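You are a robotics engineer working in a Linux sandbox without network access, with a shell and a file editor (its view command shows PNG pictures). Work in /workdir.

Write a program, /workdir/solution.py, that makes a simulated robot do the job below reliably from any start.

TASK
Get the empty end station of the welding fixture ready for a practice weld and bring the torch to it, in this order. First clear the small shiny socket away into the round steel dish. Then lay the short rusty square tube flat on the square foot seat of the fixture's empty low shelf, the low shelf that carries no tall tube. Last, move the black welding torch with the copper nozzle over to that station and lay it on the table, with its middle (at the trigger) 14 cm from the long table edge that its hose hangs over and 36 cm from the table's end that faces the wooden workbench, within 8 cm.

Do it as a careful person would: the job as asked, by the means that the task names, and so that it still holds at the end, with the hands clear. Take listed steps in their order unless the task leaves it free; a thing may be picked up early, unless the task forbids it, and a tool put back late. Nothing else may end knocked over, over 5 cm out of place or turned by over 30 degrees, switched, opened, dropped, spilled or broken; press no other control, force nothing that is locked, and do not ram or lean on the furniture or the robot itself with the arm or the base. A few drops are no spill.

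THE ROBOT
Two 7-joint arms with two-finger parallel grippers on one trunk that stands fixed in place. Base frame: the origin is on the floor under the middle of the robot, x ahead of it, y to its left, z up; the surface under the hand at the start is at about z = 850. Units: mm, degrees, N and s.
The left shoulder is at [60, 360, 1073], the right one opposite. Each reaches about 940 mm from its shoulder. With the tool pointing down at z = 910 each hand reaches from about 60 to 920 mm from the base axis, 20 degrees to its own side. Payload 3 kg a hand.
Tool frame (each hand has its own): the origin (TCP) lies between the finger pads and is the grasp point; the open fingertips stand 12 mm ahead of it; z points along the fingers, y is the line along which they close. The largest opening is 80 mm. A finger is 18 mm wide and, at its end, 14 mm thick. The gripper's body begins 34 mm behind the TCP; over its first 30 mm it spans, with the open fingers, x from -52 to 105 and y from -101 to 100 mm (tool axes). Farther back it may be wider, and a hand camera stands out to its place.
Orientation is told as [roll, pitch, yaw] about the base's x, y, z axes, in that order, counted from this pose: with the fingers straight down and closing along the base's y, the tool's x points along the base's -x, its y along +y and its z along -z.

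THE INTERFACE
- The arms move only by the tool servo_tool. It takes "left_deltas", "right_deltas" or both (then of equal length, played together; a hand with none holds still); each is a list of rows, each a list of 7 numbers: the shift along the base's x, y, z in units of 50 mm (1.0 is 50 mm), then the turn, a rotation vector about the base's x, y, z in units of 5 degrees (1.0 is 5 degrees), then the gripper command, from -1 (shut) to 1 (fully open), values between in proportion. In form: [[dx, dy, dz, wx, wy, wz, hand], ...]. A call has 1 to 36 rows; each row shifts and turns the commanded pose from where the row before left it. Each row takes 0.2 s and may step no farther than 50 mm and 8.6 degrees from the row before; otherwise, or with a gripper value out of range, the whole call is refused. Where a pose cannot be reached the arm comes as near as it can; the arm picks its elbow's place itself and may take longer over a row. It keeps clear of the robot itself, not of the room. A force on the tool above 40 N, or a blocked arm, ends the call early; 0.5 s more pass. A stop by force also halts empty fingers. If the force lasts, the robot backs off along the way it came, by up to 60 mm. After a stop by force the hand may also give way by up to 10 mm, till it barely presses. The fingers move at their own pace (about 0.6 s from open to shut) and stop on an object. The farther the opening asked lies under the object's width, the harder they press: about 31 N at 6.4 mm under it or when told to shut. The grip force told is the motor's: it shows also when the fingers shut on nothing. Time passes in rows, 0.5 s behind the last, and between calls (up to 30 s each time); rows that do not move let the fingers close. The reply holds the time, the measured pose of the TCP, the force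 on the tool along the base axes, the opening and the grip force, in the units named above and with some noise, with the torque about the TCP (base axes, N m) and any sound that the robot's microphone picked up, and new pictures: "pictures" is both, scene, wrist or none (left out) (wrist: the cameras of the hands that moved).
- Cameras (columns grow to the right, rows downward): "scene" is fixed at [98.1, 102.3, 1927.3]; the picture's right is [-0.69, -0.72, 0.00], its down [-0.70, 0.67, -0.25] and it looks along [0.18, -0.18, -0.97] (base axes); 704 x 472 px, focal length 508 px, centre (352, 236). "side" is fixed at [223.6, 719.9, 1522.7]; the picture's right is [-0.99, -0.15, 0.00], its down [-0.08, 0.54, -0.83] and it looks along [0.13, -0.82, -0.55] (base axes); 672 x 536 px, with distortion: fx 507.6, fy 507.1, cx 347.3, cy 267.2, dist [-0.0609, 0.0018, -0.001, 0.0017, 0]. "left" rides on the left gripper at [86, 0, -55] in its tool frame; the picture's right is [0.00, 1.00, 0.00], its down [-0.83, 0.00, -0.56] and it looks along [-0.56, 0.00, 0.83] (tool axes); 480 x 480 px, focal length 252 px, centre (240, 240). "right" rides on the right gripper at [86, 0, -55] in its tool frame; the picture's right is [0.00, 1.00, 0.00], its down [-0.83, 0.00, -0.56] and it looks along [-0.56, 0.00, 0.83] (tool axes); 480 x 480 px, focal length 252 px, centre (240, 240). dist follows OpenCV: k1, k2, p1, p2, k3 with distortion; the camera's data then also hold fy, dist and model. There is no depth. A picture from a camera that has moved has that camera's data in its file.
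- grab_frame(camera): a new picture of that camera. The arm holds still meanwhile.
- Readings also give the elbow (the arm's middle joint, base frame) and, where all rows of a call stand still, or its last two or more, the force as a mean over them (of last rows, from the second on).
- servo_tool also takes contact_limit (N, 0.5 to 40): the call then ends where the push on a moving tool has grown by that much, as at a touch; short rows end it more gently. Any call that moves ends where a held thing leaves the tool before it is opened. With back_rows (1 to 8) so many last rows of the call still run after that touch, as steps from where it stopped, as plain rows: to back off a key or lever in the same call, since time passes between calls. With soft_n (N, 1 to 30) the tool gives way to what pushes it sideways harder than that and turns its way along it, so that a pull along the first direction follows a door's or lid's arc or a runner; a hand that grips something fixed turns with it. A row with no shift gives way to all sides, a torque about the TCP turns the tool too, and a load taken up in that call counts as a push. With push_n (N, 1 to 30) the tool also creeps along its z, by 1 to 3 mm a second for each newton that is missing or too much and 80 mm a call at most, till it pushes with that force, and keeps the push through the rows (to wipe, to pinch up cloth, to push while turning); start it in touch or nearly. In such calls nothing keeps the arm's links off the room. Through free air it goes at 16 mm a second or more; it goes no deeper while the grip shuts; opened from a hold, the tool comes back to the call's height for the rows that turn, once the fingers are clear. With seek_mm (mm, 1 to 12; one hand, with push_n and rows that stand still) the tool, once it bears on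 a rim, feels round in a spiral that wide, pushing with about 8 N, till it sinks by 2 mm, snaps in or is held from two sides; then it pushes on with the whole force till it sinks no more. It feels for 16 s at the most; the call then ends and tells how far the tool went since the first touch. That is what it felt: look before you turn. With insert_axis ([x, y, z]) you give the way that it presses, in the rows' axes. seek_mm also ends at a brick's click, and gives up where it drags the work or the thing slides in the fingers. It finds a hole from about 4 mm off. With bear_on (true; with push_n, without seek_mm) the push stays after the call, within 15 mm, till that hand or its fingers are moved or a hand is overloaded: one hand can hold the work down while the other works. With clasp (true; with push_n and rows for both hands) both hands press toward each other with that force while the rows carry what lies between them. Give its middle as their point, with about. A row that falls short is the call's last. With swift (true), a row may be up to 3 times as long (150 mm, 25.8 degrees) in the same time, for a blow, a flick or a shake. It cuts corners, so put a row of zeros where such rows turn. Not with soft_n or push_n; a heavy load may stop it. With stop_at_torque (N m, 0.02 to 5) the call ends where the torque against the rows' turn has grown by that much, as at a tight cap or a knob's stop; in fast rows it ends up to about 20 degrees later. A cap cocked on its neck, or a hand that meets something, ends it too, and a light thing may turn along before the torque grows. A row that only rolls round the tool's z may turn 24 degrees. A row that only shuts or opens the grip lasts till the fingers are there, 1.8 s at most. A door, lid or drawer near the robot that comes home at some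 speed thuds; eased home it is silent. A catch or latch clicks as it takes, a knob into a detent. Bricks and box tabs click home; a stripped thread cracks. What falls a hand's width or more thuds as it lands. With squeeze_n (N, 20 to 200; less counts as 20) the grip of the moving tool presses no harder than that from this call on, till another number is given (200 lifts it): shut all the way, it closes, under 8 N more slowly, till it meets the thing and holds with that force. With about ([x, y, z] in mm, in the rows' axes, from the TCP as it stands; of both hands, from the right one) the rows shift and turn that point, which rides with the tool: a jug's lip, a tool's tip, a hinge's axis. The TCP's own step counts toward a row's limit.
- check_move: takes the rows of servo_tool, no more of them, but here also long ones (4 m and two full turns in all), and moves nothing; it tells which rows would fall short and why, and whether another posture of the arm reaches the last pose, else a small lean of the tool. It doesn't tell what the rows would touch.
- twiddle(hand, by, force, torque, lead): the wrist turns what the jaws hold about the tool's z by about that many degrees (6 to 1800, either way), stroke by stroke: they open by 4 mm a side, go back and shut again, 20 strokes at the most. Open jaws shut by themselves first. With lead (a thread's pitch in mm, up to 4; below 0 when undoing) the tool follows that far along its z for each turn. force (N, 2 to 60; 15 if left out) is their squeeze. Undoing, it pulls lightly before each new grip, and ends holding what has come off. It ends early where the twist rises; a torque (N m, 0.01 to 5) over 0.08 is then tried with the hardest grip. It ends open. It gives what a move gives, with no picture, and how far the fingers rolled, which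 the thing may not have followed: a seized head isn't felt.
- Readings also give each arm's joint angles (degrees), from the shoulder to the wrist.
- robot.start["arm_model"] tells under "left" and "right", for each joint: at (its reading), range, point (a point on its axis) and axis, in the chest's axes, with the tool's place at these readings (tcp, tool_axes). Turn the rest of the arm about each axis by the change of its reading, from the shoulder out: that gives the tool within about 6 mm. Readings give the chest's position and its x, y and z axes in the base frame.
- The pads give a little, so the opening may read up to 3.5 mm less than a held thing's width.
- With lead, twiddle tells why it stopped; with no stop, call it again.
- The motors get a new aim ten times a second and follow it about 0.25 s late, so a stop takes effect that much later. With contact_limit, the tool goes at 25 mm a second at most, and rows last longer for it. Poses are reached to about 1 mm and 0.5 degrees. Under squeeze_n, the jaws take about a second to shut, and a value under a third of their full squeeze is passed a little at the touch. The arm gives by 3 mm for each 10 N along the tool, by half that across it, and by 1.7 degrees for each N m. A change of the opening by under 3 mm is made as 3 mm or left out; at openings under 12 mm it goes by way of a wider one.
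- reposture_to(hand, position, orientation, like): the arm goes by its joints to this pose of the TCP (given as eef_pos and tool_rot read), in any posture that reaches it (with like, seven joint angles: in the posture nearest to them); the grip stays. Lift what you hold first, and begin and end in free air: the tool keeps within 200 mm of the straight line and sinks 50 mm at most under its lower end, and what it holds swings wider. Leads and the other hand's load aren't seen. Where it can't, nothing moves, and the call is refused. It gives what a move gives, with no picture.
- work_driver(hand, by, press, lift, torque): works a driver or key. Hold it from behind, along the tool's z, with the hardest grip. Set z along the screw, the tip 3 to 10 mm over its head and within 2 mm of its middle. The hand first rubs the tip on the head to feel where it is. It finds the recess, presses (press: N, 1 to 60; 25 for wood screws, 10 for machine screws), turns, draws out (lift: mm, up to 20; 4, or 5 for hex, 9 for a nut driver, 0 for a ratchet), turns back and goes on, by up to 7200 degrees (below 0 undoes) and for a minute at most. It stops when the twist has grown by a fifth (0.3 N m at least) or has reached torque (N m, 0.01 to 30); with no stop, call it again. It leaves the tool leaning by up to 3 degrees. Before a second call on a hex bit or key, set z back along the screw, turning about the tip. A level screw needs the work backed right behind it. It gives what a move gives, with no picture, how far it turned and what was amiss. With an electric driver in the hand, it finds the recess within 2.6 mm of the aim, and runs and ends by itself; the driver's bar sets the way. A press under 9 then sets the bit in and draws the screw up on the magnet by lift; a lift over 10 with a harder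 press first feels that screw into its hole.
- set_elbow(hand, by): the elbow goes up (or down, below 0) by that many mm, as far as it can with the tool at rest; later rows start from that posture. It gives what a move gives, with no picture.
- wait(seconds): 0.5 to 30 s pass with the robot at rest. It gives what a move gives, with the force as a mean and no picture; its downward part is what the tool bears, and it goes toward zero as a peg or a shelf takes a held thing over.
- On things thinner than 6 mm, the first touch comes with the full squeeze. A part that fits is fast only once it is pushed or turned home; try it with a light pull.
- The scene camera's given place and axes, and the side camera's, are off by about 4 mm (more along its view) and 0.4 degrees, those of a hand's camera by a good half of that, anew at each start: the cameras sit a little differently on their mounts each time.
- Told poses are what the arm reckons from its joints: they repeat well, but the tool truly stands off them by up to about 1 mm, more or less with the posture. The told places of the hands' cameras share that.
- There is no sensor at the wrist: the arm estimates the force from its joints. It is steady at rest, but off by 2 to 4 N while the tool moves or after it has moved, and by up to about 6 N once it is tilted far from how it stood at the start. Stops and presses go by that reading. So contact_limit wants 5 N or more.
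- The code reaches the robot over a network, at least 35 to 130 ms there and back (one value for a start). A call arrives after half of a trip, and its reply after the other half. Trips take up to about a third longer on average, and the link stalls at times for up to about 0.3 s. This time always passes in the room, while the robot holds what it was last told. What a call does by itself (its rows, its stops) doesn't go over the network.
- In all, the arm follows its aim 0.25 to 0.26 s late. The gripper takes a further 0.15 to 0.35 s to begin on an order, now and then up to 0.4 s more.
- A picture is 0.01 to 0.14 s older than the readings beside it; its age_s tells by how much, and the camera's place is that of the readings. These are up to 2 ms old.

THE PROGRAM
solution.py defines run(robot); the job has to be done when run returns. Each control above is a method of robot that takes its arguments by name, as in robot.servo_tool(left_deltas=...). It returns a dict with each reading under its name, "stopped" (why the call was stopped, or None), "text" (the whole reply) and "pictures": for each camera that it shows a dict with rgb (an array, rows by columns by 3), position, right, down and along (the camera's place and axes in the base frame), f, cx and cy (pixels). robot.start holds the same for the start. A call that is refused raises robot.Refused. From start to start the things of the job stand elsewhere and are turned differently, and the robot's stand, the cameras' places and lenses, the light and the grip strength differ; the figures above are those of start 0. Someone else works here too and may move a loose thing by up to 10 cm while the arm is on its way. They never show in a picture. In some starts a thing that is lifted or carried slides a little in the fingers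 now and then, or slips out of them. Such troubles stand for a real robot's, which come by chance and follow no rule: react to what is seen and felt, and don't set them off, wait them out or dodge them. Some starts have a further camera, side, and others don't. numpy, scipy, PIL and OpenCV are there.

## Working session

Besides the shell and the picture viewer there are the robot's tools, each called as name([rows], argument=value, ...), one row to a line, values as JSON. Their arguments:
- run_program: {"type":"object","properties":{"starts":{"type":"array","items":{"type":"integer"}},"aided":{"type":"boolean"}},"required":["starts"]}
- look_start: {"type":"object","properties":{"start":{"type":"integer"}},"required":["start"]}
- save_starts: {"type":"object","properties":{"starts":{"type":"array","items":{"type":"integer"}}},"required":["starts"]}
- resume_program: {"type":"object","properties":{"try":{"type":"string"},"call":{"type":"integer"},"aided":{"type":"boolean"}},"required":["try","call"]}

Start 0 reads:
time_s: 0.0
left_eef_pos: [475.2, 99.4, 1238.4]
left_tool_rot: [-0.1, 0.0, 0.1]
left_ft_force: [0.0, 0.0, 0.0]
left_ft_torque: [0.0, 0.0, 0.0]
left_gripper_width: 80.0
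left_finger_force: 0.1
left_joint angles: [23.2, -12.6, 7.8, 107.9, 1.8, 84.6, 30.8]
left_elbow: [65.0, 345.0, 1399.1]
right_eef_pos: [429.5, -300.3, 1233.5]
right_tool_rot: [0.0, 0.0, 0.0]
right_ft_force: [0.0, 0.0, 0.0]
right_ft_torque: [0.0, 0.0, 0.0]
right_gripper_width: 80.0
right_finger_force: 0.1
right_joint angles: [2.5, -33.0, 4.9, 126.6, 2.7, 86.4, 6.4]
right_elbow: [-43.1, -358.2, 1383.1]
chest position: [-0.1, 0.1, 1073.0]
chest axes: [[1.0, 0.0004, 0.0], [-0.0004, 1.0, 0.0], [0.0, 0.0, 1.0]]
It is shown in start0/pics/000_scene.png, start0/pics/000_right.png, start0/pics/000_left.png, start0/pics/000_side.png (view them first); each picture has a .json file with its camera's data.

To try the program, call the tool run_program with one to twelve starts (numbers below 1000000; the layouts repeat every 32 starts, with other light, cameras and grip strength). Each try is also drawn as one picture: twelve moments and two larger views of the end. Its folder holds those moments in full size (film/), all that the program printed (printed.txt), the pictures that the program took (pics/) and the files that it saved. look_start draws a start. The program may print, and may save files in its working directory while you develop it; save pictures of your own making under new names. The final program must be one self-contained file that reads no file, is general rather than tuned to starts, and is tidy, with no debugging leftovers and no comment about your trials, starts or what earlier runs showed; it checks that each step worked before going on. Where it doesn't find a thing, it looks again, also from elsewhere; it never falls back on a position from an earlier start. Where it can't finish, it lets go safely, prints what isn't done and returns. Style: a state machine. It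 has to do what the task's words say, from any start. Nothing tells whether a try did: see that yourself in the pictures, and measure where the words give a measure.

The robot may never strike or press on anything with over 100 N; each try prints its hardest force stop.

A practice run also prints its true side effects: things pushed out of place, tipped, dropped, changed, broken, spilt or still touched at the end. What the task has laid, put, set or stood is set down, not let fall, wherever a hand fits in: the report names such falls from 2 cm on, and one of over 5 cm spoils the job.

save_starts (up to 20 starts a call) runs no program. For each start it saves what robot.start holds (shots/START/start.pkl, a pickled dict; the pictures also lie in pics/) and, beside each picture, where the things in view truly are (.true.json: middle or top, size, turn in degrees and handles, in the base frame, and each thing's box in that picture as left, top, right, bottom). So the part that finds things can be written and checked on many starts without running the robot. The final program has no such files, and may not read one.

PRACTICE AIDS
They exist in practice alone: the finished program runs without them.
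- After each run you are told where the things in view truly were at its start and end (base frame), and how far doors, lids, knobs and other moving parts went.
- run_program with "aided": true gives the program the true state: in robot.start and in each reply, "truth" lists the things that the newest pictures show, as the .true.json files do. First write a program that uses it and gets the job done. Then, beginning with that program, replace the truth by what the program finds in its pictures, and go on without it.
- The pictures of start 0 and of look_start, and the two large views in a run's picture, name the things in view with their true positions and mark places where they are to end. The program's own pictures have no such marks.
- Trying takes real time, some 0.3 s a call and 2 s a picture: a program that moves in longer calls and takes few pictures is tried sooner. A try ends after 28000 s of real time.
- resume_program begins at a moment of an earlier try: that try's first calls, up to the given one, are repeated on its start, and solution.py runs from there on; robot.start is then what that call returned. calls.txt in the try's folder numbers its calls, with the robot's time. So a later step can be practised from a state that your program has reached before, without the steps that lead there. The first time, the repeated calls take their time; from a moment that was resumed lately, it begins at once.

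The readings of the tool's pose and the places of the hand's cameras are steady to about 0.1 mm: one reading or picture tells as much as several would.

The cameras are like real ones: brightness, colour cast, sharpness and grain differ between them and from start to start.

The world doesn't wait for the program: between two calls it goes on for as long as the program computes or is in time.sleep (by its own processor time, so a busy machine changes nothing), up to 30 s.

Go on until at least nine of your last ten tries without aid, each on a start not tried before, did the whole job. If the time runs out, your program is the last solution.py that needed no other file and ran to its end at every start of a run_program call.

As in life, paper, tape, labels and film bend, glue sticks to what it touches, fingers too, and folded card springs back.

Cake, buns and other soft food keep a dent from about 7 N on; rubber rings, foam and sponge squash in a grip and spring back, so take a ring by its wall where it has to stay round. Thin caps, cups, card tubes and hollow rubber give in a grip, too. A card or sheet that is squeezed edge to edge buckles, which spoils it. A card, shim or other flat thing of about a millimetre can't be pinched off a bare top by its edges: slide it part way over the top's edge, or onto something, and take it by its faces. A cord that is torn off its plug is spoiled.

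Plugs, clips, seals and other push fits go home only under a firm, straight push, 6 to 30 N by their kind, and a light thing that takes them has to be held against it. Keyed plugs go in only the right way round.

```bash
cd /workdir; ls -laR . | head -50; cat start0/pics/*.json; nproc; free -g; python3 -c "import sys, numpy, scipy, cv2, PIL; print(sys.version, numpy.__version__, scipy.__version__, cv2.__version__)"; pip list 2>/dev/null
```

```text
.:
total 16
drwxr-xr-x  4 agent agent 4096 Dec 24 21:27 .
drwxr-xr-x 22 root  root  4096 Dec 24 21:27 ..
drwxr-xr-x  2 agent agent 4096 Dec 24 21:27 pics
drwxr-xr-x  3 agent agent 4096 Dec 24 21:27 start0

./pics:
total 8
drwxr-xr-x 2 agent agent 4096 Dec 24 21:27 .
drwxr-xr-x 4 agent agent 4096 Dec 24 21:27 ..

./start0:
total 12
drwxr-xr-x 3 agent agent 4096 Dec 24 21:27 .
drwxr-xr-x 4 agent agent 4096 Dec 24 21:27 ..
drwxr-xr-x 2 agent agent 4096 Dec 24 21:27 pics

./start0/pics:
total 1636
drwxr-xr-x 2 agent agent   4096 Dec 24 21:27 .
drwxr-xr-x 3 agent agent   4096 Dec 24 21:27 ..
-rw-r--r-- 1 agent agent    190 Jan  1  1970 000_left.json
-rw-r--r-- 1 agent agent 304046 Jan  1  1970 000_left.png
-rw-r--r-- 1 agent agent    192 Jan  1  1970 000_right.json
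-rw-r--r-- 1 agent agent 356151 Jan  1  1970 000_right.png
-rw-r--r-- 1 agent agent    195 Jan  1  1970 000_scene.json
-rw-r--r-- 1 agent agent 457783 Jan  1  1970 000_scene.png
-rw-r--r-- 1 agent agent    275 Jan  1  1970 000_side.json
-rw-r--r-- 1 agent agent 526720 Jan  1  1970 000_side.png
{"position": [389.9, 99.9, 1293.0], "right": [-0.002, 1.0, -0.0014], "down": [0.8283, 0.0024, 0.5602], "along": [0.5602, -0.0, -0.8283], "f": 252.4, "cx": 240.0, "cy": 240.0, "age_s": 0.017}{"position": [343.9, -300.1, 1288.3], "right": [0.0009, 1.0, 0.0004], "down": [0.8278, -0.001, 0.561], "along": [0.561, -0.0003, -0.8278], "f": 252.4, "cx": 240.0, "cy": 240.0, "age_s": 0.047}{"position": [98.1, 102.3, 1927.3], "right": [-0.6916, -0.7223, 0.0], "down": [-0.6986, 0.669, -0.2536], "along": [0.1832, -0.1754, -0.9673], "f": 508.3, "cx": 352.0, "cy": 236.0, "age_s": 0.061}{"position": [223.6, 719.9, 1522.7], "right": [-0.9885, -0.1512, 0.0], "down": [-0.0834, 0.5449, -0.8343], "along": [0.1261, -0.8247, -0.5513], "f": 507.6, "cx": 347.3, "cy": 267.2, "fy": 507.1, "dist": [-0.0609, 0.0018, -0.001, 0.0017, 0], "model": "radial", "age_s": 0.085}2
               total        used        free      shared  buff/cache   available
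Mem:               3           0           3           0           0           3
Swap:              0           0           0
3.13.15 (main, Aug  5 2026, 12:25:43) [GCC 15.3.0] 2.3.5 1.16.1 4.12.0
```

View /workdir/start0/pics/000_scene.png

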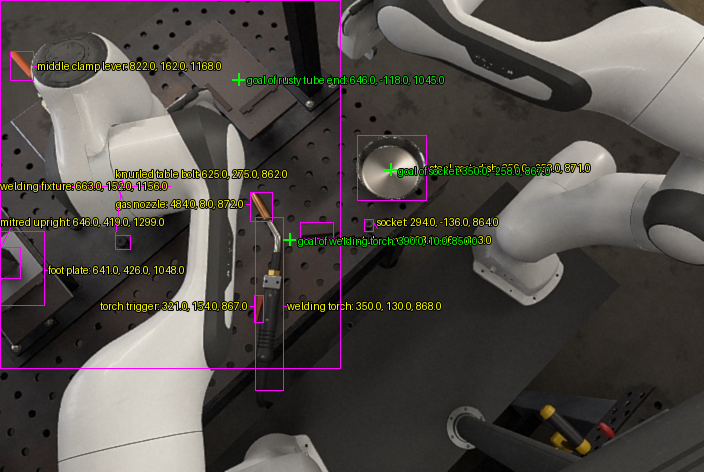

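View /workdir/start0/pics/000_right.png

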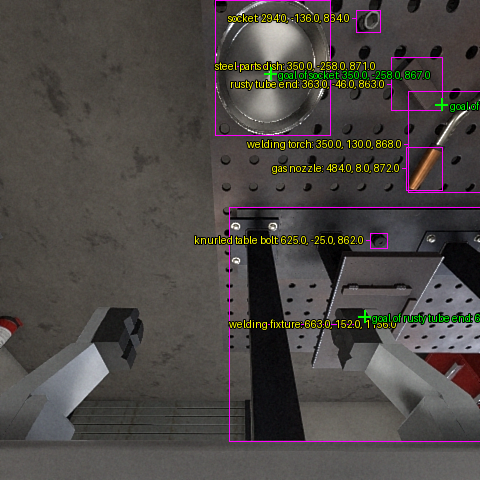

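View /workdir/start0/pics/000_left.png

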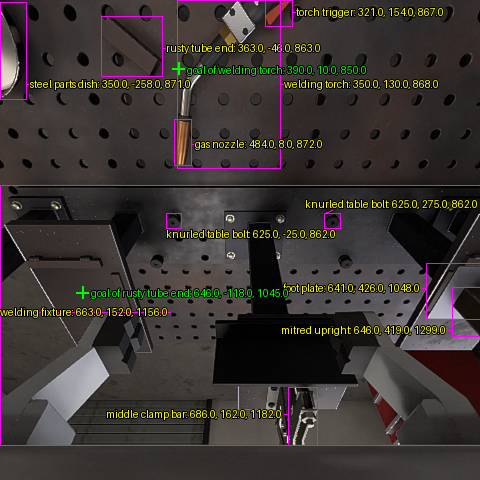

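View /workdir/start0/pics/000_side.png

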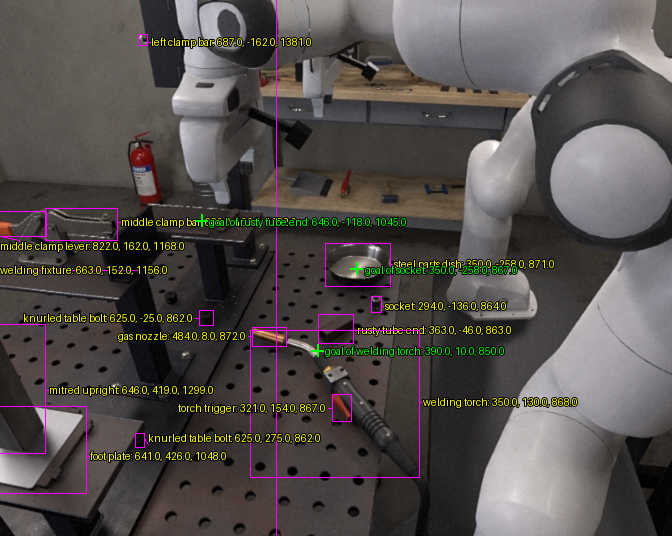

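save_starts(starts=[0,1,2,3,4,5,6,7,8,9,10,11,12,13,14,15])

```text
shots/0: start.pkl, pics/000_scene.true.json, pics/000_right.true.json, pics/000_left.true.json, pics/000_side.true.json
shots/1: start.pkl, pics/000_scene.true.json, pics/000_right.true.json, pics/000_left.true.json, pics/000_side.true.json
shots/2: start.pkl, pics/000_scene.true.json, pics/000_right.true.json, pics/000_left.true.json, pics/000_side.true.json
shots/3: start.pkl, pics/000_scene.true.json, pics/000_right.true.json, pics/000_left.true.json, pics/000_side.true.json
shots/4: start.pkl, pics/000_scene.true.json, pics/000_right.true.json, pics/000_left.true.json, pics/000_side.true.json
shots/5: start.pkl, pics/000_scene.true.json, pics/000_right.true.json, pics/000_left.true.json, pics/000_side.true.json
shots/6: start.pkl, pics/000_scene.true.json, pics/000_right.true.json, pics/000_left.true.json, pics/000_side.true.json
shots/7: start.pkl, pics/000_scene.true.json, pics/000_right.true.json, pics/000_left.true.json, pics/000_side.true.json
shots/8: start.pkl, pics/000_scene.true.json, pics/000_right.true.json, pics/000_left.true.json, pics/000_side.true.json
shots/9: start.pkl, pics/000_scene.true.json, pics/000_right.true.json, pics/000_left.true.json, pics/000_side.true.json
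shots/10: start.pkl, pics/000_scene.true.json, pics/000_right.true.json, pics/000_left.true.json, pics/000_side.true.json
shots/11: start.pkl, pics/000_scene.true.json, pics/000_right.true.json, pics/000_left.true.json, pics/000_side.true.json
shots/12: start.pkl, pics/000_scene.true.json, pics/000_right.true.json, pics/000_left.true.json, pics/000_side.true.json
shots/13: start.pkl, pics/000_scene.true.json, pics/000_right.true.json, pics/000_left.true.json, pics/000_side.true.json
shots/14: start.pkl, pics/000_scene.true.json, pics/000_right.true.json, pics/000_left.true.json, pics/000_side.true.json
shots/15: start.pkl, pics/000_scene.true.json, pics/000_right.true.json, pics/000_left.true.json, pics/000_side.true.json
```

```bash
cd /workdir; ls -R shots/0; cat shots/0/pics/000_scene.true.json; echo; cat shots/0/pics/000_side.true.json; python3 -c "
import pickle
s=pickle.load(open('shots/0/start.pkl','rb'))
for k,v in s.items():
    if k=='pictures':
        for c,p in v.items(): print(c,{a:(b if a!='rgb' else b.shape) for a,b in p.items()})
    else: print(k,repr(v))
"
```

```text
shots/0:
pics
start.pkl

shots/0/pics:
000_left.json
000_left.png
000_left.true.json
000_right.json
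000_right.png
000_right.true.json
000_scene.json
000_scene.png
000_scene.true.json
000_side.json
000_side.png
000_side.true.json
{"time_s": 0.0, "things": [{"name": "socket", "centre": [294.0, -136.0, 864.0], "size": [19.0, 18.0, 28.0], "yaw": 19.0, "tilt": 0, "foot_top_z": [850.0, 878.0], "box": [364, 219, 373, 231]}, {"name": "steel parts dish", "centre": [350.0, -258.0, 871.0], "size": [150.0, 146.0, 42.0], "yaw": 24.0, "tilt": 0, "foot_top_z": [850.0, 892.0], "box": [357, 135, 426, 200]}, {"name": "rusty tube end", "centre": [363.0, -46.0, 863.0], "size": [70.0, 25.0, 25.0], "yaw": 51.0, "tilt": 0, "foot_top_z": [850.0, 875.0], "box": [300, 222, 333, 238]}, {"name": "left foot seat", "top": [646.0, -118.0, 1045.0], "size": [102.0, 102.0], "yaw": 90.0}, {"name": "welding torch", "centre": [350.0, 130.0, 868.0], "size": [200.0, 36.0, 370.0], "yaw": 77.0, "tilt": 89, "foot_top_z": [845.0, 890.0], "handles": [[280.0, 164.0, 867.0]], "box": [255, 217, 283, 390]}, {"name": "welding table rear corner", "top": [385.0, -140.0, 850.0], "size": [360.0, 230.0], "yaw": 90.0}, {"name": "middle clamp bar", "centre": [686.0, 162.0, 1182.0], "moves": "turns", "axis": [0.0, 1.0, 0.0], "pivot": [732.0, 162.0, 1177.0], "now": 0.0, "shut_open": [-1.0, 82.0]}, {"name": "welding fixture", "centre": [663.0, 152.0, 1156.0], "size": [950.0, 287.0, 613.0], "yaw": 90.0, "tilt": 0, "foot_top_z": [850.0, 1463.0], "box": [0, 0, 340, 368]}, {"name": "left clamp bar", "centre": [687.0, -162.0, 1381.0], "moves": "turns", "axis": [0.0, 0.0, -1.0], "pivot": [681.0, -207.0, 1381.0], "now": 0.0, "shut_open": [-1.0, 82.0]}, {"name": "middle clamp lever", "centre": [822.0, 162.0, 1168.0], "handles": [[846.0, 162.0, 1164.0]], "moves": "turns", "axis": [0.0, -1.0, 0.0], "pivot": [751.0, 162.0, 1191.0], "now":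 -0.0, "shut_open": [0.0, 58.0], "box": [10, 51, 33, 80]}, {"name": "mitred upright", "centre": [646.0, 419.0, 1299.0], "size": [38.0, 38.0, 495.0], "yaw": -90.0, "tilt": 0, "foot_top_z": [1051.0, 1546.0], "box": [0, 247, 20, 278]}, {"name": "gas nozzle", "centre": [484.0, 8.0, 872.0], "size": [22.0, 22.0, 66.0], "yaw": 77.0, "tilt": 89, "foot_top_z": [860.0, 883.0], "box": [250, 192, 272, 221]}, {"name": "torch trigger", "centre": [321.0, 154.0, 867.0], "moves": "slides", "axis": [-0.75, -0.66, 0.01], "now": -0.0, "shut_open": [0.0, 5.0], "box": [254, 295, 263, 322]}, {"name": "foot plate", "centre": [641.0, 426.0, 1048.0], "size": [100.0, 100.0, 6.0], "yaw": 90.0, "tilt": 0, "foot_top_z": [1045.0, 1051.0], "box": [0, 231, 44, 305]}, {"name": "knurled table bolt", "centre": [625.0, -25.0, 862.0], "size": [25.0, 25.0, 44.0], "yaw": 90.0, "tilt": 0, "foot_top_z": [840.0, 884.0]}, {"name": "knurled table bolt", "centre": [625.0, 275.0, 862.0], "size": [25.0, 25.0, 44.0], "yaw": 90.0, "tilt": 0, "foot_top_z": [840.0, 884.0], "box": [115, 235, 130, 249]}]}
{"time_s": 0.0, "things": [{"name": "socket", "centre": [294.0, -136.0, 864.0], "size": [19.0, 18.0, 28.0], "yaw": 19.0, "tilt": 0, "foot_top_z": [850.0, 878.0], "box": [371, 296, 381, 312]}, {"name": "steel parts dish", "centre": [350.0, -258.0, 871.0], "size": [150.0, 146.0, 42.0], "yaw": 24.0, "tilt": 0, "foot_top_z": [850.0, 892.0], "box": [325, 243, 390, 286]}, {"name": "rusty tube end", "centre": [363.0, -46.0, 863.0], "size": [70.0, 25.0, 25.0], "yaw": 51.0, "tilt": 0, "foot_top_z": [850.0, 875.0], "box": [318, 314, 353, 343]}, {"name": "left foot seat", "top": [646.0, -118.0, 1045.0], "size": [102.0, 102.0], "yaw": 90.0}, {"name": "welding torch", "centre": [350.0, 130.0, 868.0], "size": [200.0, 36.0, 370.0], "yaw":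 77.0, "tilt": 89, "foot_top_z": [845.0, 890.0], "handles": [[280.0, 164.0, 867.0]], "box": [250, 330, 419, 477]}, {"name": "welding table rear corner", "top": [385.0, -140.0, 850.0], "size": [360.0, 230.0], "yaw": 90.0}, {"name": "middle clamp bar", "centre": [686.0, 162.0, 1182.0], "moves": "turns", "axis": [0.0, 1.0, 0.0], "pivot": [732.0, 162.0, 1177.0], "now": 0.0, "shut_open": [-1.0, 82.0], "box": [45, 208, 117, 240]}, {"name": "welding fixture", "centre": [663.0, 152.0, 1156.0], "size": [950.0, 287.0, 613.0], "yaw": 90.0, "tilt": 0, "foot_top_z": [850.0, 1463.0], "box": [-1, -11, 276, 554]}, {"name": "left clamp bar", "centre": [687.0, -162.0, 1381.0], "moves": "turns", "axis": [0.0, 0.0, -1.0], "pivot": [681.0, -207.0, 1381.0], "now": 0.0, "shut_open": [-1.0, 82.0], "box": [138, 34, 147, 45]}, {"name": "middle clamp lever", "centre": [822.0, 162.0, 1168.0], "handles": [[846.0, 162.0, 1164.0]], "moves": "turns", "axis": [0.0, -1.0, 0.0], "pivot": [751.0, 162.0, 1191.0], "now": -0.0, "shut_open": [0.0, 58.0], "box": [-8, 211, 46, 236]}, {"name": "mitred upright", "centre": [646.0, 419.0, 1299.0], "size": [38.0, 38.0, 495.0], "yaw": -90.0, "tilt": 0, "foot_top_z": [1051.0, 1546.0], "box": [-7, 324, 45, 453]}, {"name": "gas nozzle", "centre": [484.0, 8.0, 872.0], "size": [22.0, 22.0, 66.0], "yaw": 77.0, "tilt": 89, "foot_top_z": [860.0, 883.0], "box": [252, 327, 286, 346]}, {"name": "torch trigger", "centre": [321.0, 154.0, 867.0], "moves": "slides", "axis": [-0.75, -0.66, 0.01], "now": -0.0, "shut_open": [0.0, 5.0], "box": [332, 394, 351, 421]}, {"name": "foot plate", "centre": [641.0, 426.0, 1048.0], "size": [100.0, 100.0, 6.0], "yaw": 90.0, "tilt": 0, "foot_top_z": [1045.0, 1051.0], "box": [-6, 406, 86, 493]}, {"name": "knurled table bolt", "centre": [625.0, -25.0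, 862.0], "size": [25.0, 25.0, 44.0], "yaw": 90.0, "tilt": 0, "foot_top_z": [840.0, 884.0], "box": [199, 310, 213, 325]}, {"name": "knurled table bolt", "centre": [625.0, 275.0, 862.0], "size": [25.0, 25.0, 44.0], "yaw": 90.0, "tilt": 0, "foot_top_z": [840.0, 884.0], "box": [135, 433, 144, 447]}]}stopped None
text 'time_s: 0.0\nleft_eef_pos: [475.2, 99.4, 1238.4]\nleft_tool_rot: [-0.1, 0.0, 0.1]\nleft_ft_force: [0.0, 0.0, 0.0]\nleft_ft_torque: [0.0, 0.0, 0.0]\nleft_gripper_width: 80.0\nleft_finger_force: 0.1\nleft_joint angles: [23.2, -12.6, 7.8, 107.9, 1.8, 84.6, 30.8]\nleft_elbow: [65.0, 345.0, 1399.1]\nright_eef_pos: [429.5, -300.3, 1233.5]\nright_tool_rot: [0.0, 0.0, 0.0]\nright_ft_force: [0.0, 0.0, 0.0]\nright_ft_torque: [0.0, 0.0, 0.0]\nright_gripper_width: 80.0\nright_finger_force: 0.1\nright_joint angles: [2.5, -33.0, 4.9, 126.6, 2.7, 86.4, 6.4]\nright_elbow: [-43.1, -358.2, 1383.1]\nchest position: [-0.1, 0.1, 1073.0]\nchest axes: [[1.0, 0.0004, 0.0], [-0.0004, 1.0, 0.0], [0.0, 0.0, 1.0]]'
time_s 0.0
left_eef_pos [475.2, 99.4, 1238.4]
left_tool_rot [-0.1, 0.0, 0.1]
left_ft_force [0.0, 0.0, 0.0]
left_ft_torque [0.0, 0.0, 0.0]
left_gripper_width 80.0
left_finger_force 0.1
left_joint angles [23.2, -12.6, 7.8, 107.9, 1.8, 84.6, 30.8]
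left_elbow [65.0, 345.0, 1399.1]
right_eef_pos [429.5, -300.3, 1233.5]
right_tool_rot [0.0, 0.0, 0.0]
right_ft_force [0.0, 0.0, 0.0]
right_ft_torque [0.0, 0.0, 0.0]
right_gripper_width 80.0
right_finger_force 0.1
right_joint angles [2.5, -33.0, 4.9, 126.6, 2.7, 86.4, 6.4]
right_elbow [-43.1, -358.2, 1383.1]
chest position [-0.1, 0.1, 1073.0]
chest axes [[1.0, 0.0004, 0.0], [-0.0004, 1.0, 0.0], [0.0, 0.0, 1.0]]
scene {'position': array([  98.1,  102.3, 1927.3]), 'right': array([-0.6916, -0.7223,  0.    ]), 'down': array([-0.6986,  0.669 , -0.2536]), 'along': array([ 0.1832, -0.1754, -0.9673]), 'f': 508.3, 'cx': 352.0, 'cy': 236.0, 'age_s': 0.061, 'rgb': (472, 704, 3)}
right {'position': array([ 343.9, -300.1, 1288.3]), 'right': array([9.e-04, 1.e+00, 4.e-04]), 'down': array([ 0.8278, -0.001 ,  0.561 ]), 'along': array([ 5.610e-01, -3.000e-04, -8.278e-01]), 'f': 252.4, 'cx': 240.0, 'cy': 240.0, 'age_s': 0.047, 'rgb': (480, 480, 3)}
left {'position': array([ 389.9,   99.9, 1293. ]), 'right': array([-0.002 ,  1.    , -0.0014]), 'down': array([0.8283, 0.0024, 0.5602]), 'along': array([ 0.5602, -0.    , -0.8283]), 'f': 252.4, 'cx': 240.0, 'cy': 240.0, 'age_s': 0.017, 'rgb': (480, 480, 3)}
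side {'position': array([ 223.6,  719.9, 1522.7]), 'right': array([-0.9885, -0.1512,  0.    ]), 'down': array([-0.0834,  0.5449, -0.8343]), 'along': array([ 0.1261, -0.8247, -0.5513]), 'f': 507.6, 'cx': 347.3, 'cy': 267.2, 'fy': 507.1, 'dist': array([-0.0609,  0.0018, -0.001 ,  0.0017,  0.    ]), 'model': 'radial', 'age_s': 0.085, 'rgb': (536, 672, 3)}
arm_model {'left': {'at': [23.21, -12.61, 7.82, 107.89, 1.79, 84.62, 30.77], 'range': [[-164.0, 164.0], [-99.0, 99.0], [-164.0, 164.0], [6.0, 174.0], [-164.0, 164.0], [-33.0, 179.0], [-209.0, 119.0]], 'point': [[60.0, 360.0, 0.0], [60.0, 360.0, 0.0], [-3.4, 387.2, 308.4], [65.5, 345.4, 326.2], [399.7, 144.3, 372.3], [399.7, 144.3, 372.3], [475.3, 99.3, 265.2]], 'axis': [[0.0, 0.0, -1.0], [0.3941, 0.9191, 0.0], [0.2007, -0.086, -0.9759], [0.5124, 0.8582, 0.0297], [-0.8562, 0.508, 0.0939], [0.5101, 0.8601, -0.0015], [0.0008, 0.0012, 1.0]], 'slides': [False, False, False, False, False, False, False], 'tcp': [475.2, 99.1, 165.2], 'tool_axes': [[-1.0, -0.0016, 0.0008], [-0.0016, 1.0, -0.0012], [-0.0008, -0.0012, -1.0]]}, 'right': {'at': [2.51, -33.03, 4.86, 126.6, 2.66, 86.35, 6.45], 'range': [[-164.0, 164.0], [-99.0, 99.0], [-164.0, 164.0], [6.0, 174.0], [-164.0, 164.0], [-33.0, 179.0], [-209.0, 119.0]], 'point': [[60.0, -360.0, 0.0], [60.0, -360.0, 0.0], [-112.1, -367.5, 264.9], [-43.6, -357.5, 309.7], [342.1, -310.4, 367.5], [342.1, -310.4, 367.5], [429.5, -300.5, 260.5]], 'axis': [[0.0, 0.0, 1.0], [-0.0437, 0.999, 0.0], [-0.5446, -0.0238, 0.8384], [-0.1145, 0.9924, -0.0462], [0.9917, 0.1114, -0.0638], [-0.1117, 0.9937, 0.0002], [-0.0002, 0.0002, -1.0]], 'slides': [False, False, False, False, False, False, False], 'tcp': [429.5, -300.5, 160.5], 'tool_axes': [[-1.0, 0.0006, 0.0002], [0.0006, 1.0, 0.0002], [-0.0002, 0.0002, -1.0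]]}}
```

```bash
cd /workdir; cat > summ.py <<'E'
import json,glob,pickle,sys,numpy as np
for n in sorted(int(p.split('/')[1]) for p in glob.glob('shots/*')):
    s=pickle.load(open(f'shots/{n}/start.pkl','rb'))
    T={}
    for f in glob.glob(f'shots/{n}/pics/*.true.json'):
        for t in json.load(open(f))['things']: T[t['name']]=t
    def g(k):
        t=T.get(k)
        if not t: return 'NONE'
        return '%s y%s %s'%([int(v) for v in t.get('centre',t.get('top'))],t.get('yaw'),('t%d'%t['tilt']) if 'tilt' in t else '')
    print(n,list(s['pictures']),s['left_eef_pos'],s['right_eef_pos'],s['chest position'], s['pictures']['scene']['position'],s['pictures']['scene']['f'])
    print('   sock',g('socket'),T['socket']['size'],'dish',g('steel parts dish'),T['steel parts dish']['size'],'tube',g('rusty tube end'),T['rusty tube end']['size'])
    print('   seat',g('left foot seat'),'corner',g('welding table rear corner'),'fix',g('welding fixture'),'torch',g('welding torch'),'trig',g('torch trigger'),'noz',g('gas nozzle'), 'h',T['welding torch'].get('handles'))
    print('   other',[k for k in T if k not in ('socket','steel parts dish','rusty tube end','left foot seat','welding table rear corner','welding fixture','welding torch','torch trigger','gas nozzle')])
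E
python3 summ.py
```

```text
0 ['scene', 'right', 'left', 'side'] [475.2, 99.4, 1238.4] [429.5, -300.3, 1233.5] [-0.1, 0.1, 1073.0] [  98.1  102.3 1927.3] 508.3
   sock [294, -136, 864] y19.0 t0 [19.0, 18.0, 28.0] dish [350, -258, 871] y24.0 t0 [150.0, 146.0, 42.0] tube [363, -46, 863] y51.0 t0 [70.0, 25.0, 25.0]
   seat [646, -118, 1045] y90.0  corner [385, -140, 850] y90.0  fix [663, 152, 1156] y90.0 t0 torch [350, 130, 868] y77.0 t89 trig [321, 154, 867] yNone  noz [484, 8, 872] y77.0 t89 h [[280.0, 164.0, 867.0]]
   other ['middle clamp bar', 'left clamp bar', 'middle clamp lever', 'mitred upright', 'foot plate', 'knurled table bolt']
1 ['scene', 'right', 'left', 'side'] [514.2, 201.9, 1264.4] [564.5, -223.6, 1237.2] [0.0, 0.0, 1073.0] [ 184.3   19.3 1946. ] 643.7
   sock [535, 35, 864] y34.0 t0 [19.0, 18.0, 28.0] dish [428, -223, 871] y-135.0 t0 [150.0, 146.0, 42.0] tube [424, -55, 863] y-48.0 t0 [70.0, 25.0, 25.0]
   seat [696, -68, 1045] y90.0  corner [435, -90, 850] y90.0  fix [713, 202, 1156] y90.0 t0 torch [413, 204, 868] y90.0 t89 trig [380, 221, 867] yNone  noz [571, 114, 872] y90.0 t89 h [[338.0, 223.0, 867.0]]
   other ['left push clamp lever', 'left clamp lever', 'middle clamp bar', 'left clamp bar', 'mitred upright', 'middle clamp lever', 'foot plate']
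2 ['scene', 'right', 'left', 'side'] [438.2, 209.0, 1329.2] [556.2, -259.9, 1326.6] [-0.1, -0.0, 1073.1] [ 382.4  -40.6 1976. ] 514.4
   sock [382, -33, 864] y160.0 t0 [19.0, 18.0, 28.0] dish [453, -233, 871] y164.0 t0 [150.0, 146.0, 42.0] tube [452, -38, 863] y-161.0 t0 [70.0, 25.0, 25.0]
   seat [696, -68, 1045] y90.0  corner [435, -90, 850] y90.0  fix [713, 202, 1156] y90.0 t0 torch [413, 204, 868] y90.0 t89 trig NONE noz NONE h [[338.0, 223.0, 867.0]]
   other ['left push clamp lever', 'left clamp bar', 'middle clamp bar', 'mitred upright']
3 ['scene', 'right', 'left', 'side'] [464.6, 138.4, 1273.5] [609.7, -280.6, 1284.3] [-0.1, -0.1, 1073.0] [  93.9   -9.3 1902.7] 544.8
   sock [513, 36, 864] y28.0 t0 [19.0, 18.0, 28.0] dish [448, -240, 871] y4.0 t0 [150.0, 146.0, 42.0] tube [329, -75, 863] y158.0 t0 [70.0, 25.0, 25.0]
   seat [696, -68, 1045] y90.0  corner [435, -90, 850] y90.0  fix [713, 202, 1156] y90.0 t0 torch [413, 204, 868] y90.0 t89 trig [380, 221, 867] yNone  noz [571, 115, 872] y90.0 t89 h [[338.0, 223.0, 867.0]]
   other ['left clamp lever', 'left push clamp lever', 'left clamp bar', 'middle clamp bar', 'mitred upright', 'middle clamp lever']
4 ['scene', 'right', 'left', 'side'] [504.6, 192.8, 1286.4] [536.0, -265.7, 1289.8] [0.1, -0.1, 1072.9] [ 259.4  -44.4 1938.6] 569.1
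   sock [586, -159, 864] y99.0 t0 [19.0, 18.0, 28.0] dish [431, -256, 871] y73.0 t0 [150.0, 146.0, 42.0] tube [571, -60, 863] y121.0 t0 [70.0, 25.0, 25.0]
   seat [746, -118, 1045] y90.0  corner [485, -140, 850] y90.0  fix [763, 152, 1156] y90.0 t0 torch [463, 154, 868] y90.0 t89 trig [430, 171, 867] yNone  noz [621, 64, 872] y90.0 t89 h [[388.0, 173.0, 867.0]]
   other ['left clamp lever', 'middle clamp bar', 'mitred upright', 'foot plate', 'middle clamp lever']
5 ['scene', 'right', 'left', 'side'] [471.5, 112.6, 1323.0] [565.9, -246.8, 1304.0] [-0.0, -0.1, 1073.1] [ 753.6  -80.8 2314.7] 648.4
   sock [551, -31, 864] y-63.0 t0 [19.0, 18.0, 28.0] dish [515, -269, 871] y-100.0 t0 [150.0, 146.0, 42.0] tube [509, -95, 863] y-75.0 t0 [70.0, 25.0, 25.0]
   seat [746, -118, 1045] y90.0  corner [485, -140, 850] y90.0  fix [763, 152, 1156] y90.0 t0 torch [463, 154, 868] y90.0 t89 trig NONE noz NONE h [[388.0, 173.0, 867.0]]
   other ['left push clamp plunger', 'left push clamp lever', 'left clamp lever', 'left clamp bar', 'middle clamp bar', 'mitred upright']
6 ['scene', 'right', 'left', 'side'] [475.1, 97.1, 1288.2] [545.4, -396.7, 1305.5] [-0.1, 0.1, 1073.1] [  74.4 -169.1 1892. ] 577.9
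   sock [326, -206, 864] y-87.0 t0 [19.0, 18.0, 28.0] dish [414, -328, 871] y102.0 t0 [150.0, 146.0, 42.0] tube [507, -57, 863] y-109.0 t0 [70.0, 25.0, 25.0]
   seat [696, -168, 1045] y90.0  corner [435, -190, 850] y90.0  fix [713, 102, 1156] y90.0 t0 torch [413, 104, 868] y90.0 t89 trig [380, 121, 867] yNone  noz [571, 14, 872] y90.0 t89 h [[338.0, 123.0, 867.0]]
   other ['middle clamp bar', 'mitred upright', 'middle clamp lever', 'foot plate']
7 ['scene', 'right', 'left', 'side'] [574.8, 287.3, 1324.6] [470.8, -214.4, 1325.4] [0.0, -0.1, 1073.0] [ 201.   176.1 2321.3] 648.4
   sock [490, -141, 864] y126.0 t0 [19.0, 18.0, 28.0] dish [345, -190, 871] y-92.0 t0 [150.0, 146.0, 42.0] tube [378, 50, 863] y-39.0 t0 [70.0, 25.0, 25.0]
   seat [646, -18, 1045] y90.0  corner [385, -40, 850] y90.0  fix [663, 252, 1156] y90.0 t0 torch [355, 237, 868] y81.0 t89 trig NONE noz NONE h [[284.0, 266.0, 867.0]]
   other ['middle clamp bar', 'left clamp lever', 'left push clamp lever', 'mitred upright', 'left clamp bar', 'middle clamp lever', 'foot plate']
8 ['scene', 'right', 'left', 'side'] [606.0, 211.1, 1234.9] [569.3, -299.8, 1238.2] [0.2, -0.1, 1073.0] [ 453.2   77.4 1951. ] 648.4
   sock [367, -126, 864] y48.0 t0 [19.0, 18.0, 28.0] dish [458, -263, 871] y-38.0 t0 [150.0, 146.0, 42.0] tube [558, -74, 863] y35.0 t0 [70.0, 25.0, 25.0]
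   seat [746, -118, 1045] y90.0  corner [485, -140, 850] y90.0  fix [763, 152, 1156] y90.0 t0 torch [463, 154, 868] y90.0 t89 trig NONE noz [621, 65, 872] y90.0 t89 h [[388.0, 173.0, 867.0]]
   other ['middle clamp bar', 'left push clamp plunger', 'mitred upright', 'left push clamp lever', 'left clamp bar', 'foot plate', 'middle clamp lever', 'knurled table bolt']
9 ['scene', 'right', 'left', 'side'] [409.9, -26.8, 1335.0] [400.9, -410.2, 1278.4] [-0.2, -0.0, 1073.0] [ 624.6 -272.1 1987.3] 581.3
   sock [361, -159, 864] y27.0 t0 [19.0, 18.0, 28.0] dish [429, -436, 871] y-86.0 t0 [150.0, 146.0, 42.0] tube [425, -271, 863] y-150.0 t0 [70.0, 25.0, 25.0]
   seat [646, -268, 1045] y90.0  corner [385, -290, 850] y90.0  fix [663, 2, 1156] y90.0 t0 torch [349, -21, 868] y77.0 t89 trig NONE noz NONE h [[279.0, 14.0, 867.0]]
   other ['left push clamp plunger', 'left clamp lever', 'left push clamp lever', 'middle clamp bar', 'left clamp bar', 'mitred upright', 'right push clamp plunger', 'right clamp bar', 'middle clamp lever']
10 ['scene', 'right', 'left', 'side'] [596.1, 111.7, 1241.1] [542.8, -339.4, 1237.2] [0.0, 0.1, 1073.1] [ 287.2  -31.  1984.2] 591.8
   sock [484, -237, 864] y130.0 t0 [19.0, 18.0, 28.0] dish [341, -228, 871] y-94.0 t0 [150.0, 146.0, 42.0] tube [408, -90, 863] y-115.0 t0 [70.0, 25.0, 25.0]
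   seat [646, -118, 1045] y90.0  corner [385, -140, 850] y90.0  fix [663, 152, 1156] y90.0 t0 torch [350, 130, 868] y77.0 t89 trig NONE noz [484, 7, 872] y77.0 t89 h [[280.0, 164.0, 867.0]]
   other ['middle clamp bar', 'middle clamp lever', 'mitred upright', 'foot plate', 'knurled table bolt']
11 ['scene', 'right', 'left', 'side'] [554.8, 74.3, 1239.0] [481.2, -468.5, 1252.8] [-0.1, -0.2, 1072.9] [ 536.5 -230.3 1975.6] 592.6
   sock [506, -82, 864] y-156.0 t0 [19.0, 18.0, 28.0] dish [396, -348, 871] y-48.0 t0 [150.0, 146.0, 42.0] tube [456, -156, 863] y-40.0 t0 [70.0, 25.0, 25.0]
   seat [696, -218, 1045] y90.0  corner [435, -240, 850] y90.0  fix [713, 52, 1156] y90.0 t0 torch [413, 54, 868] y90.0 t89 trig NONE noz [571, -35, 872] y90.0 t89 h [[338.0, 73.0, 867.0]]
   other ['middle clamp bar', 'left clamp lever', 'mitred upright', 'left push clamp lever', 'middle clamp lever', 'foot plate', 'left clamp bar', 'knurled table bolt']
12 ['scene', 'right', 'left', 'side'] [456.1, 165.9, 1331.1] [463.3, -222.3, 1268.1] [-0.0, 0.1, 1072.9] [ 664.7   54.3 1941.7] 648.4
   sock [557, -22, 864] y-148.0 t0 [19.0, 18.0, 28.0] dish [450, -261, 871] y128.0 t0 [150.0, 146.0, 42.0] tube [405, -105, 863] y96.0 t0 [70.0, 25.0, 25.0]
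   seat [746, -118, 1045] y90.0  corner [485, -140, 850] y90.0  fix [763, 152, 1156] y90.0 t0 torch [463, 154, 868] y90.0 t89 trig NONE noz NONE h [[388.0, 173.0, 867.0]]
   other ['left push clamp lever', 'left clamp lever', 'left clamp bar', 'middle clamp bar', 'mitred upright', 'right clamp bar']
13 ['scene', 'right', 'left', 'side'] [568.1, 79.6, 1227.3] [520.2, -380.9, 1302.6] [-0.0, -0.0, 1073.0] [ 254.3  -61.1 1932.5] 532.7
   sock [342, -119, 864] y-142.0 t0 [19.0, 18.0, 28.0] dish [389, -320, 871] y-69.0 t0 [150.0, 146.0, 42.0] tube [417, -183, 863] y-5.0 t0 [70.0, 25.0, 25.0]
   seat [696, -218, 1045] y90.0  corner [435, -240, 850] y90.0  fix [713, 52, 1156] y90.0 t0 torch [413, 54, 868] y90.0 t89 trig NONE noz [571, -35, 872] y90.0 t89 h [[338.0, 73.0, 867.0]]
   other ['middle clamp bar', 'left push clamp plunger', 'left clamp lever', 'left push clamp lever', 'left clamp bar', 'mitred upright', 'middle clamp lever', 'foot plate']
14 ['scene', 'right', 'left', 'side'] [597.2, 179.8, 1252.5] [426.9, -231.7, 1334.6] [-0.1, -0.0, 1072.9] [ 571.1  -49.2 1960.8] 540.8
   sock [377, -106, 864] y119.0 t0 [19.0, 18.0, 28.0] dish [502, -284, 871] y-18.0 t0 [150.0, 146.0, 42.0] tube [466, -114, 863] y-146.0 t0 [70.0, 25.0, 25.0]
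   seat [746, -118, 1045] y90.0  corner [485, -140, 850] y90.0  fix [763, 152, 1156] y90.0 t0 torch [463, 154, 868] y90.0 t89 trig [430, 171, 867] yNone  noz [621, 64, 872] y90.0 t89 h [[388.0, 173.0, 867.0]]
   other ['middle clamp bar', 'mitred upright', 'middle clamp lever', 'foot plate', 'left clamp lever', 'left push clamp lever', 'knurled table bolt']
15 ['scene', 'right', 'left', 'side'] [465.7, 134.6, 1302.6] [558.0, -268.0, 1256.5] [0.1, -0.0, 1072.9] [ 128.9  -71.6 1918.2] 648.4
   sock [410, -15, 864] y-106.0 t0 [19.0, 18.0, 28.0] dish [445, -229, 871] y-80.0 t0 [150.0, 146.0, 42.0] tube [473, -18, 863] y-104.0 t0 [70.0, 25.0, 25.0]
   seat [696, -68, 1045] y90.0  corner [435, -90, 850] y90.0  fix [713, 202, 1156] y90.0 t0 torch [413, 204, 868] y90.0 t89 trig NONE noz [571, 114, 872] y90.0 t89 h [[338.0, 223.0, 867.0]]
   other ['left clamp lever', 'left push clamp lever', 'left clamp bar', 'middle clamp bar', 'mitred upright', 'middle clamp lever']
```

```bash
cd /workdir; mkdir -p v; python3 -c "
import cv2,numpy as np
for c in ['scene']:
    ims=[cv2.imread(f'shots/{n}/pics/000_{c}.png') for n in range(6)]
    ims=[cv2.resize(i,(704,472)) for i in ims]
    cv2.imwrite(f'v/{c}.png',np.vstack([np.hstack(ims[i:i+2]) for i in (0,2,4)]))
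"
```

```text
(no output)
```

View /workdir/v/scene.png

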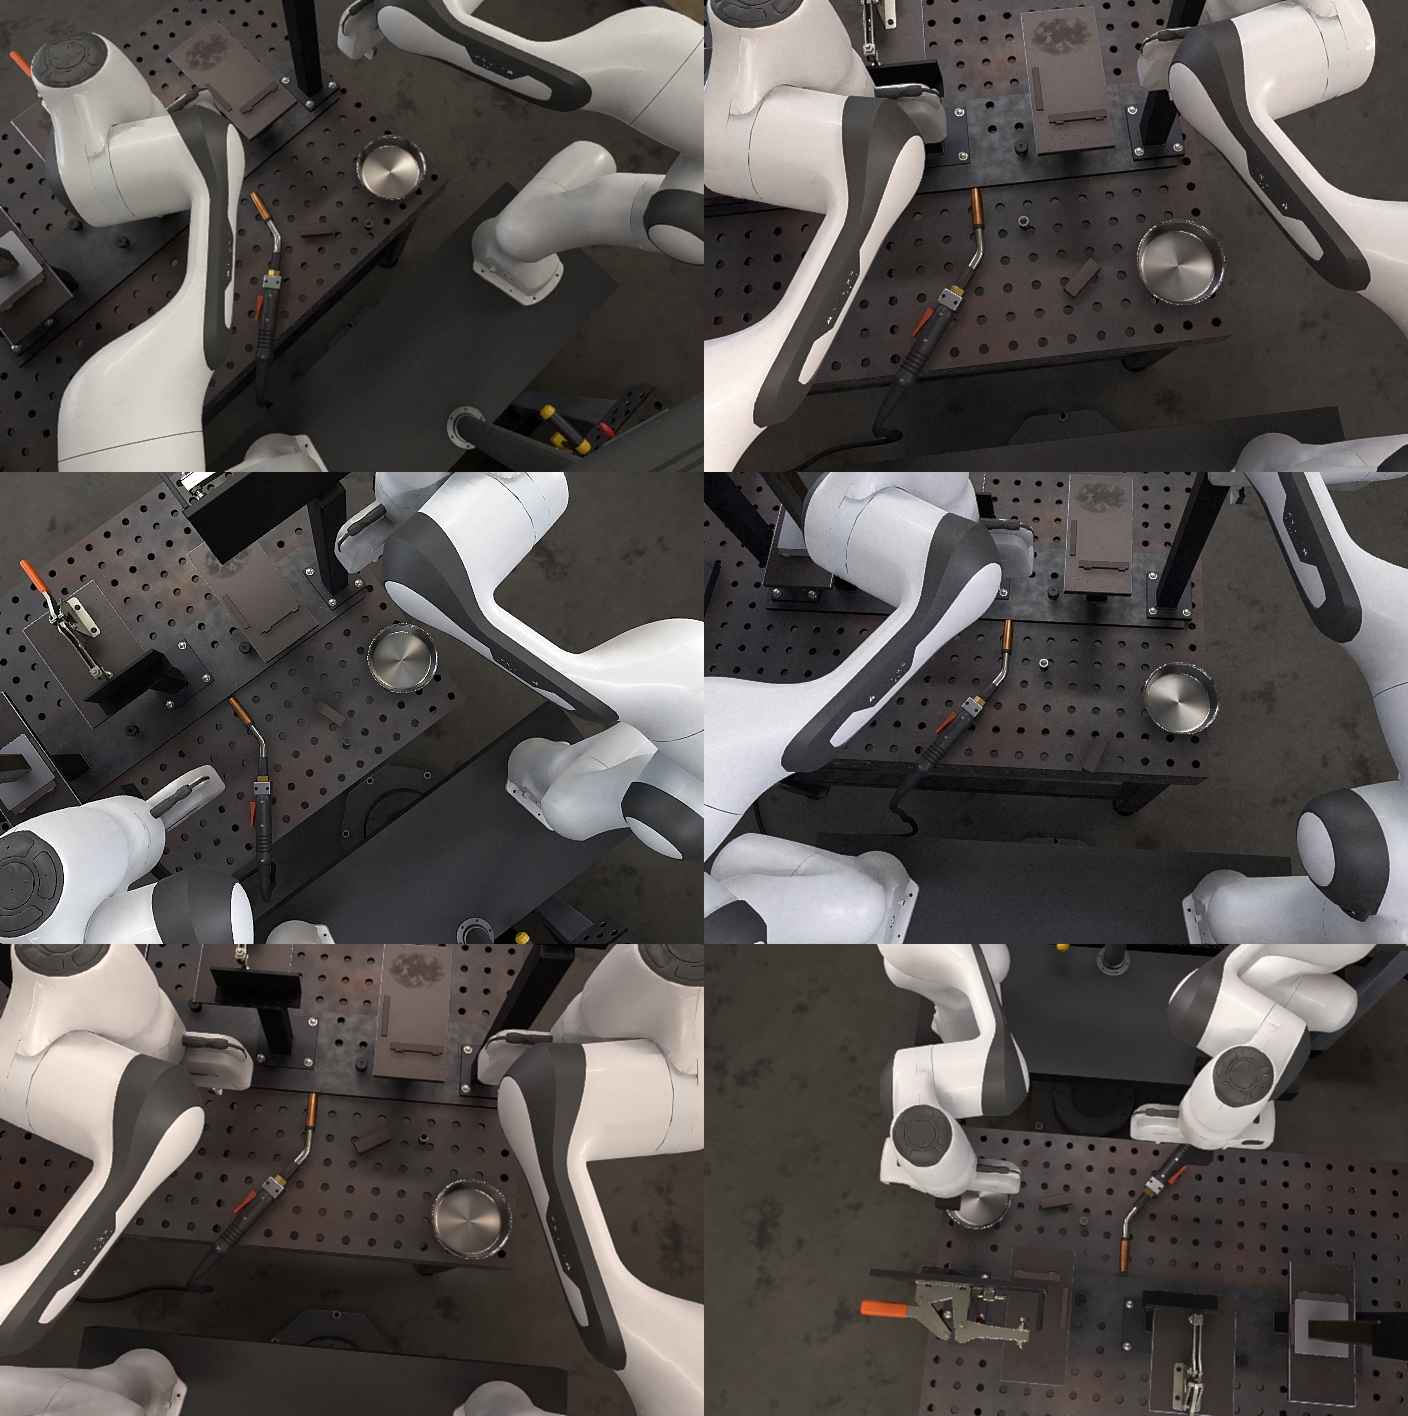

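```bash
cd /workdir; python3 -c "
import cv2,numpy as np
for c in ['side']:
    ims=[cv2.imread(f'shots/{n}/pics/000_{c}.png') for n in range(6)]
    print([i.shape for i in ims])
    ims=[cv2.resize(i,(672,536)) for i in ims]
    cv2.imwrite(f'v/{c}.png',np.vstack([np.hstack(ims[i:i+2]) for i in (0,2,4)]))
ims=[cv2.imread(f'shots/{n}/pics/000_{c}.png') for n in range(4) for c in ('right','left')]
cv2.imwrite('v/hand.png',np.vstack([np.hstack(ims[i:i+4]) for i in (0,4)]))
"
```

```text
[(536, 672, 3), (536, 672, 3), (536, 672, 3), (536, 672, 3), (536, 672, 3), (536, 672, 3)]
```

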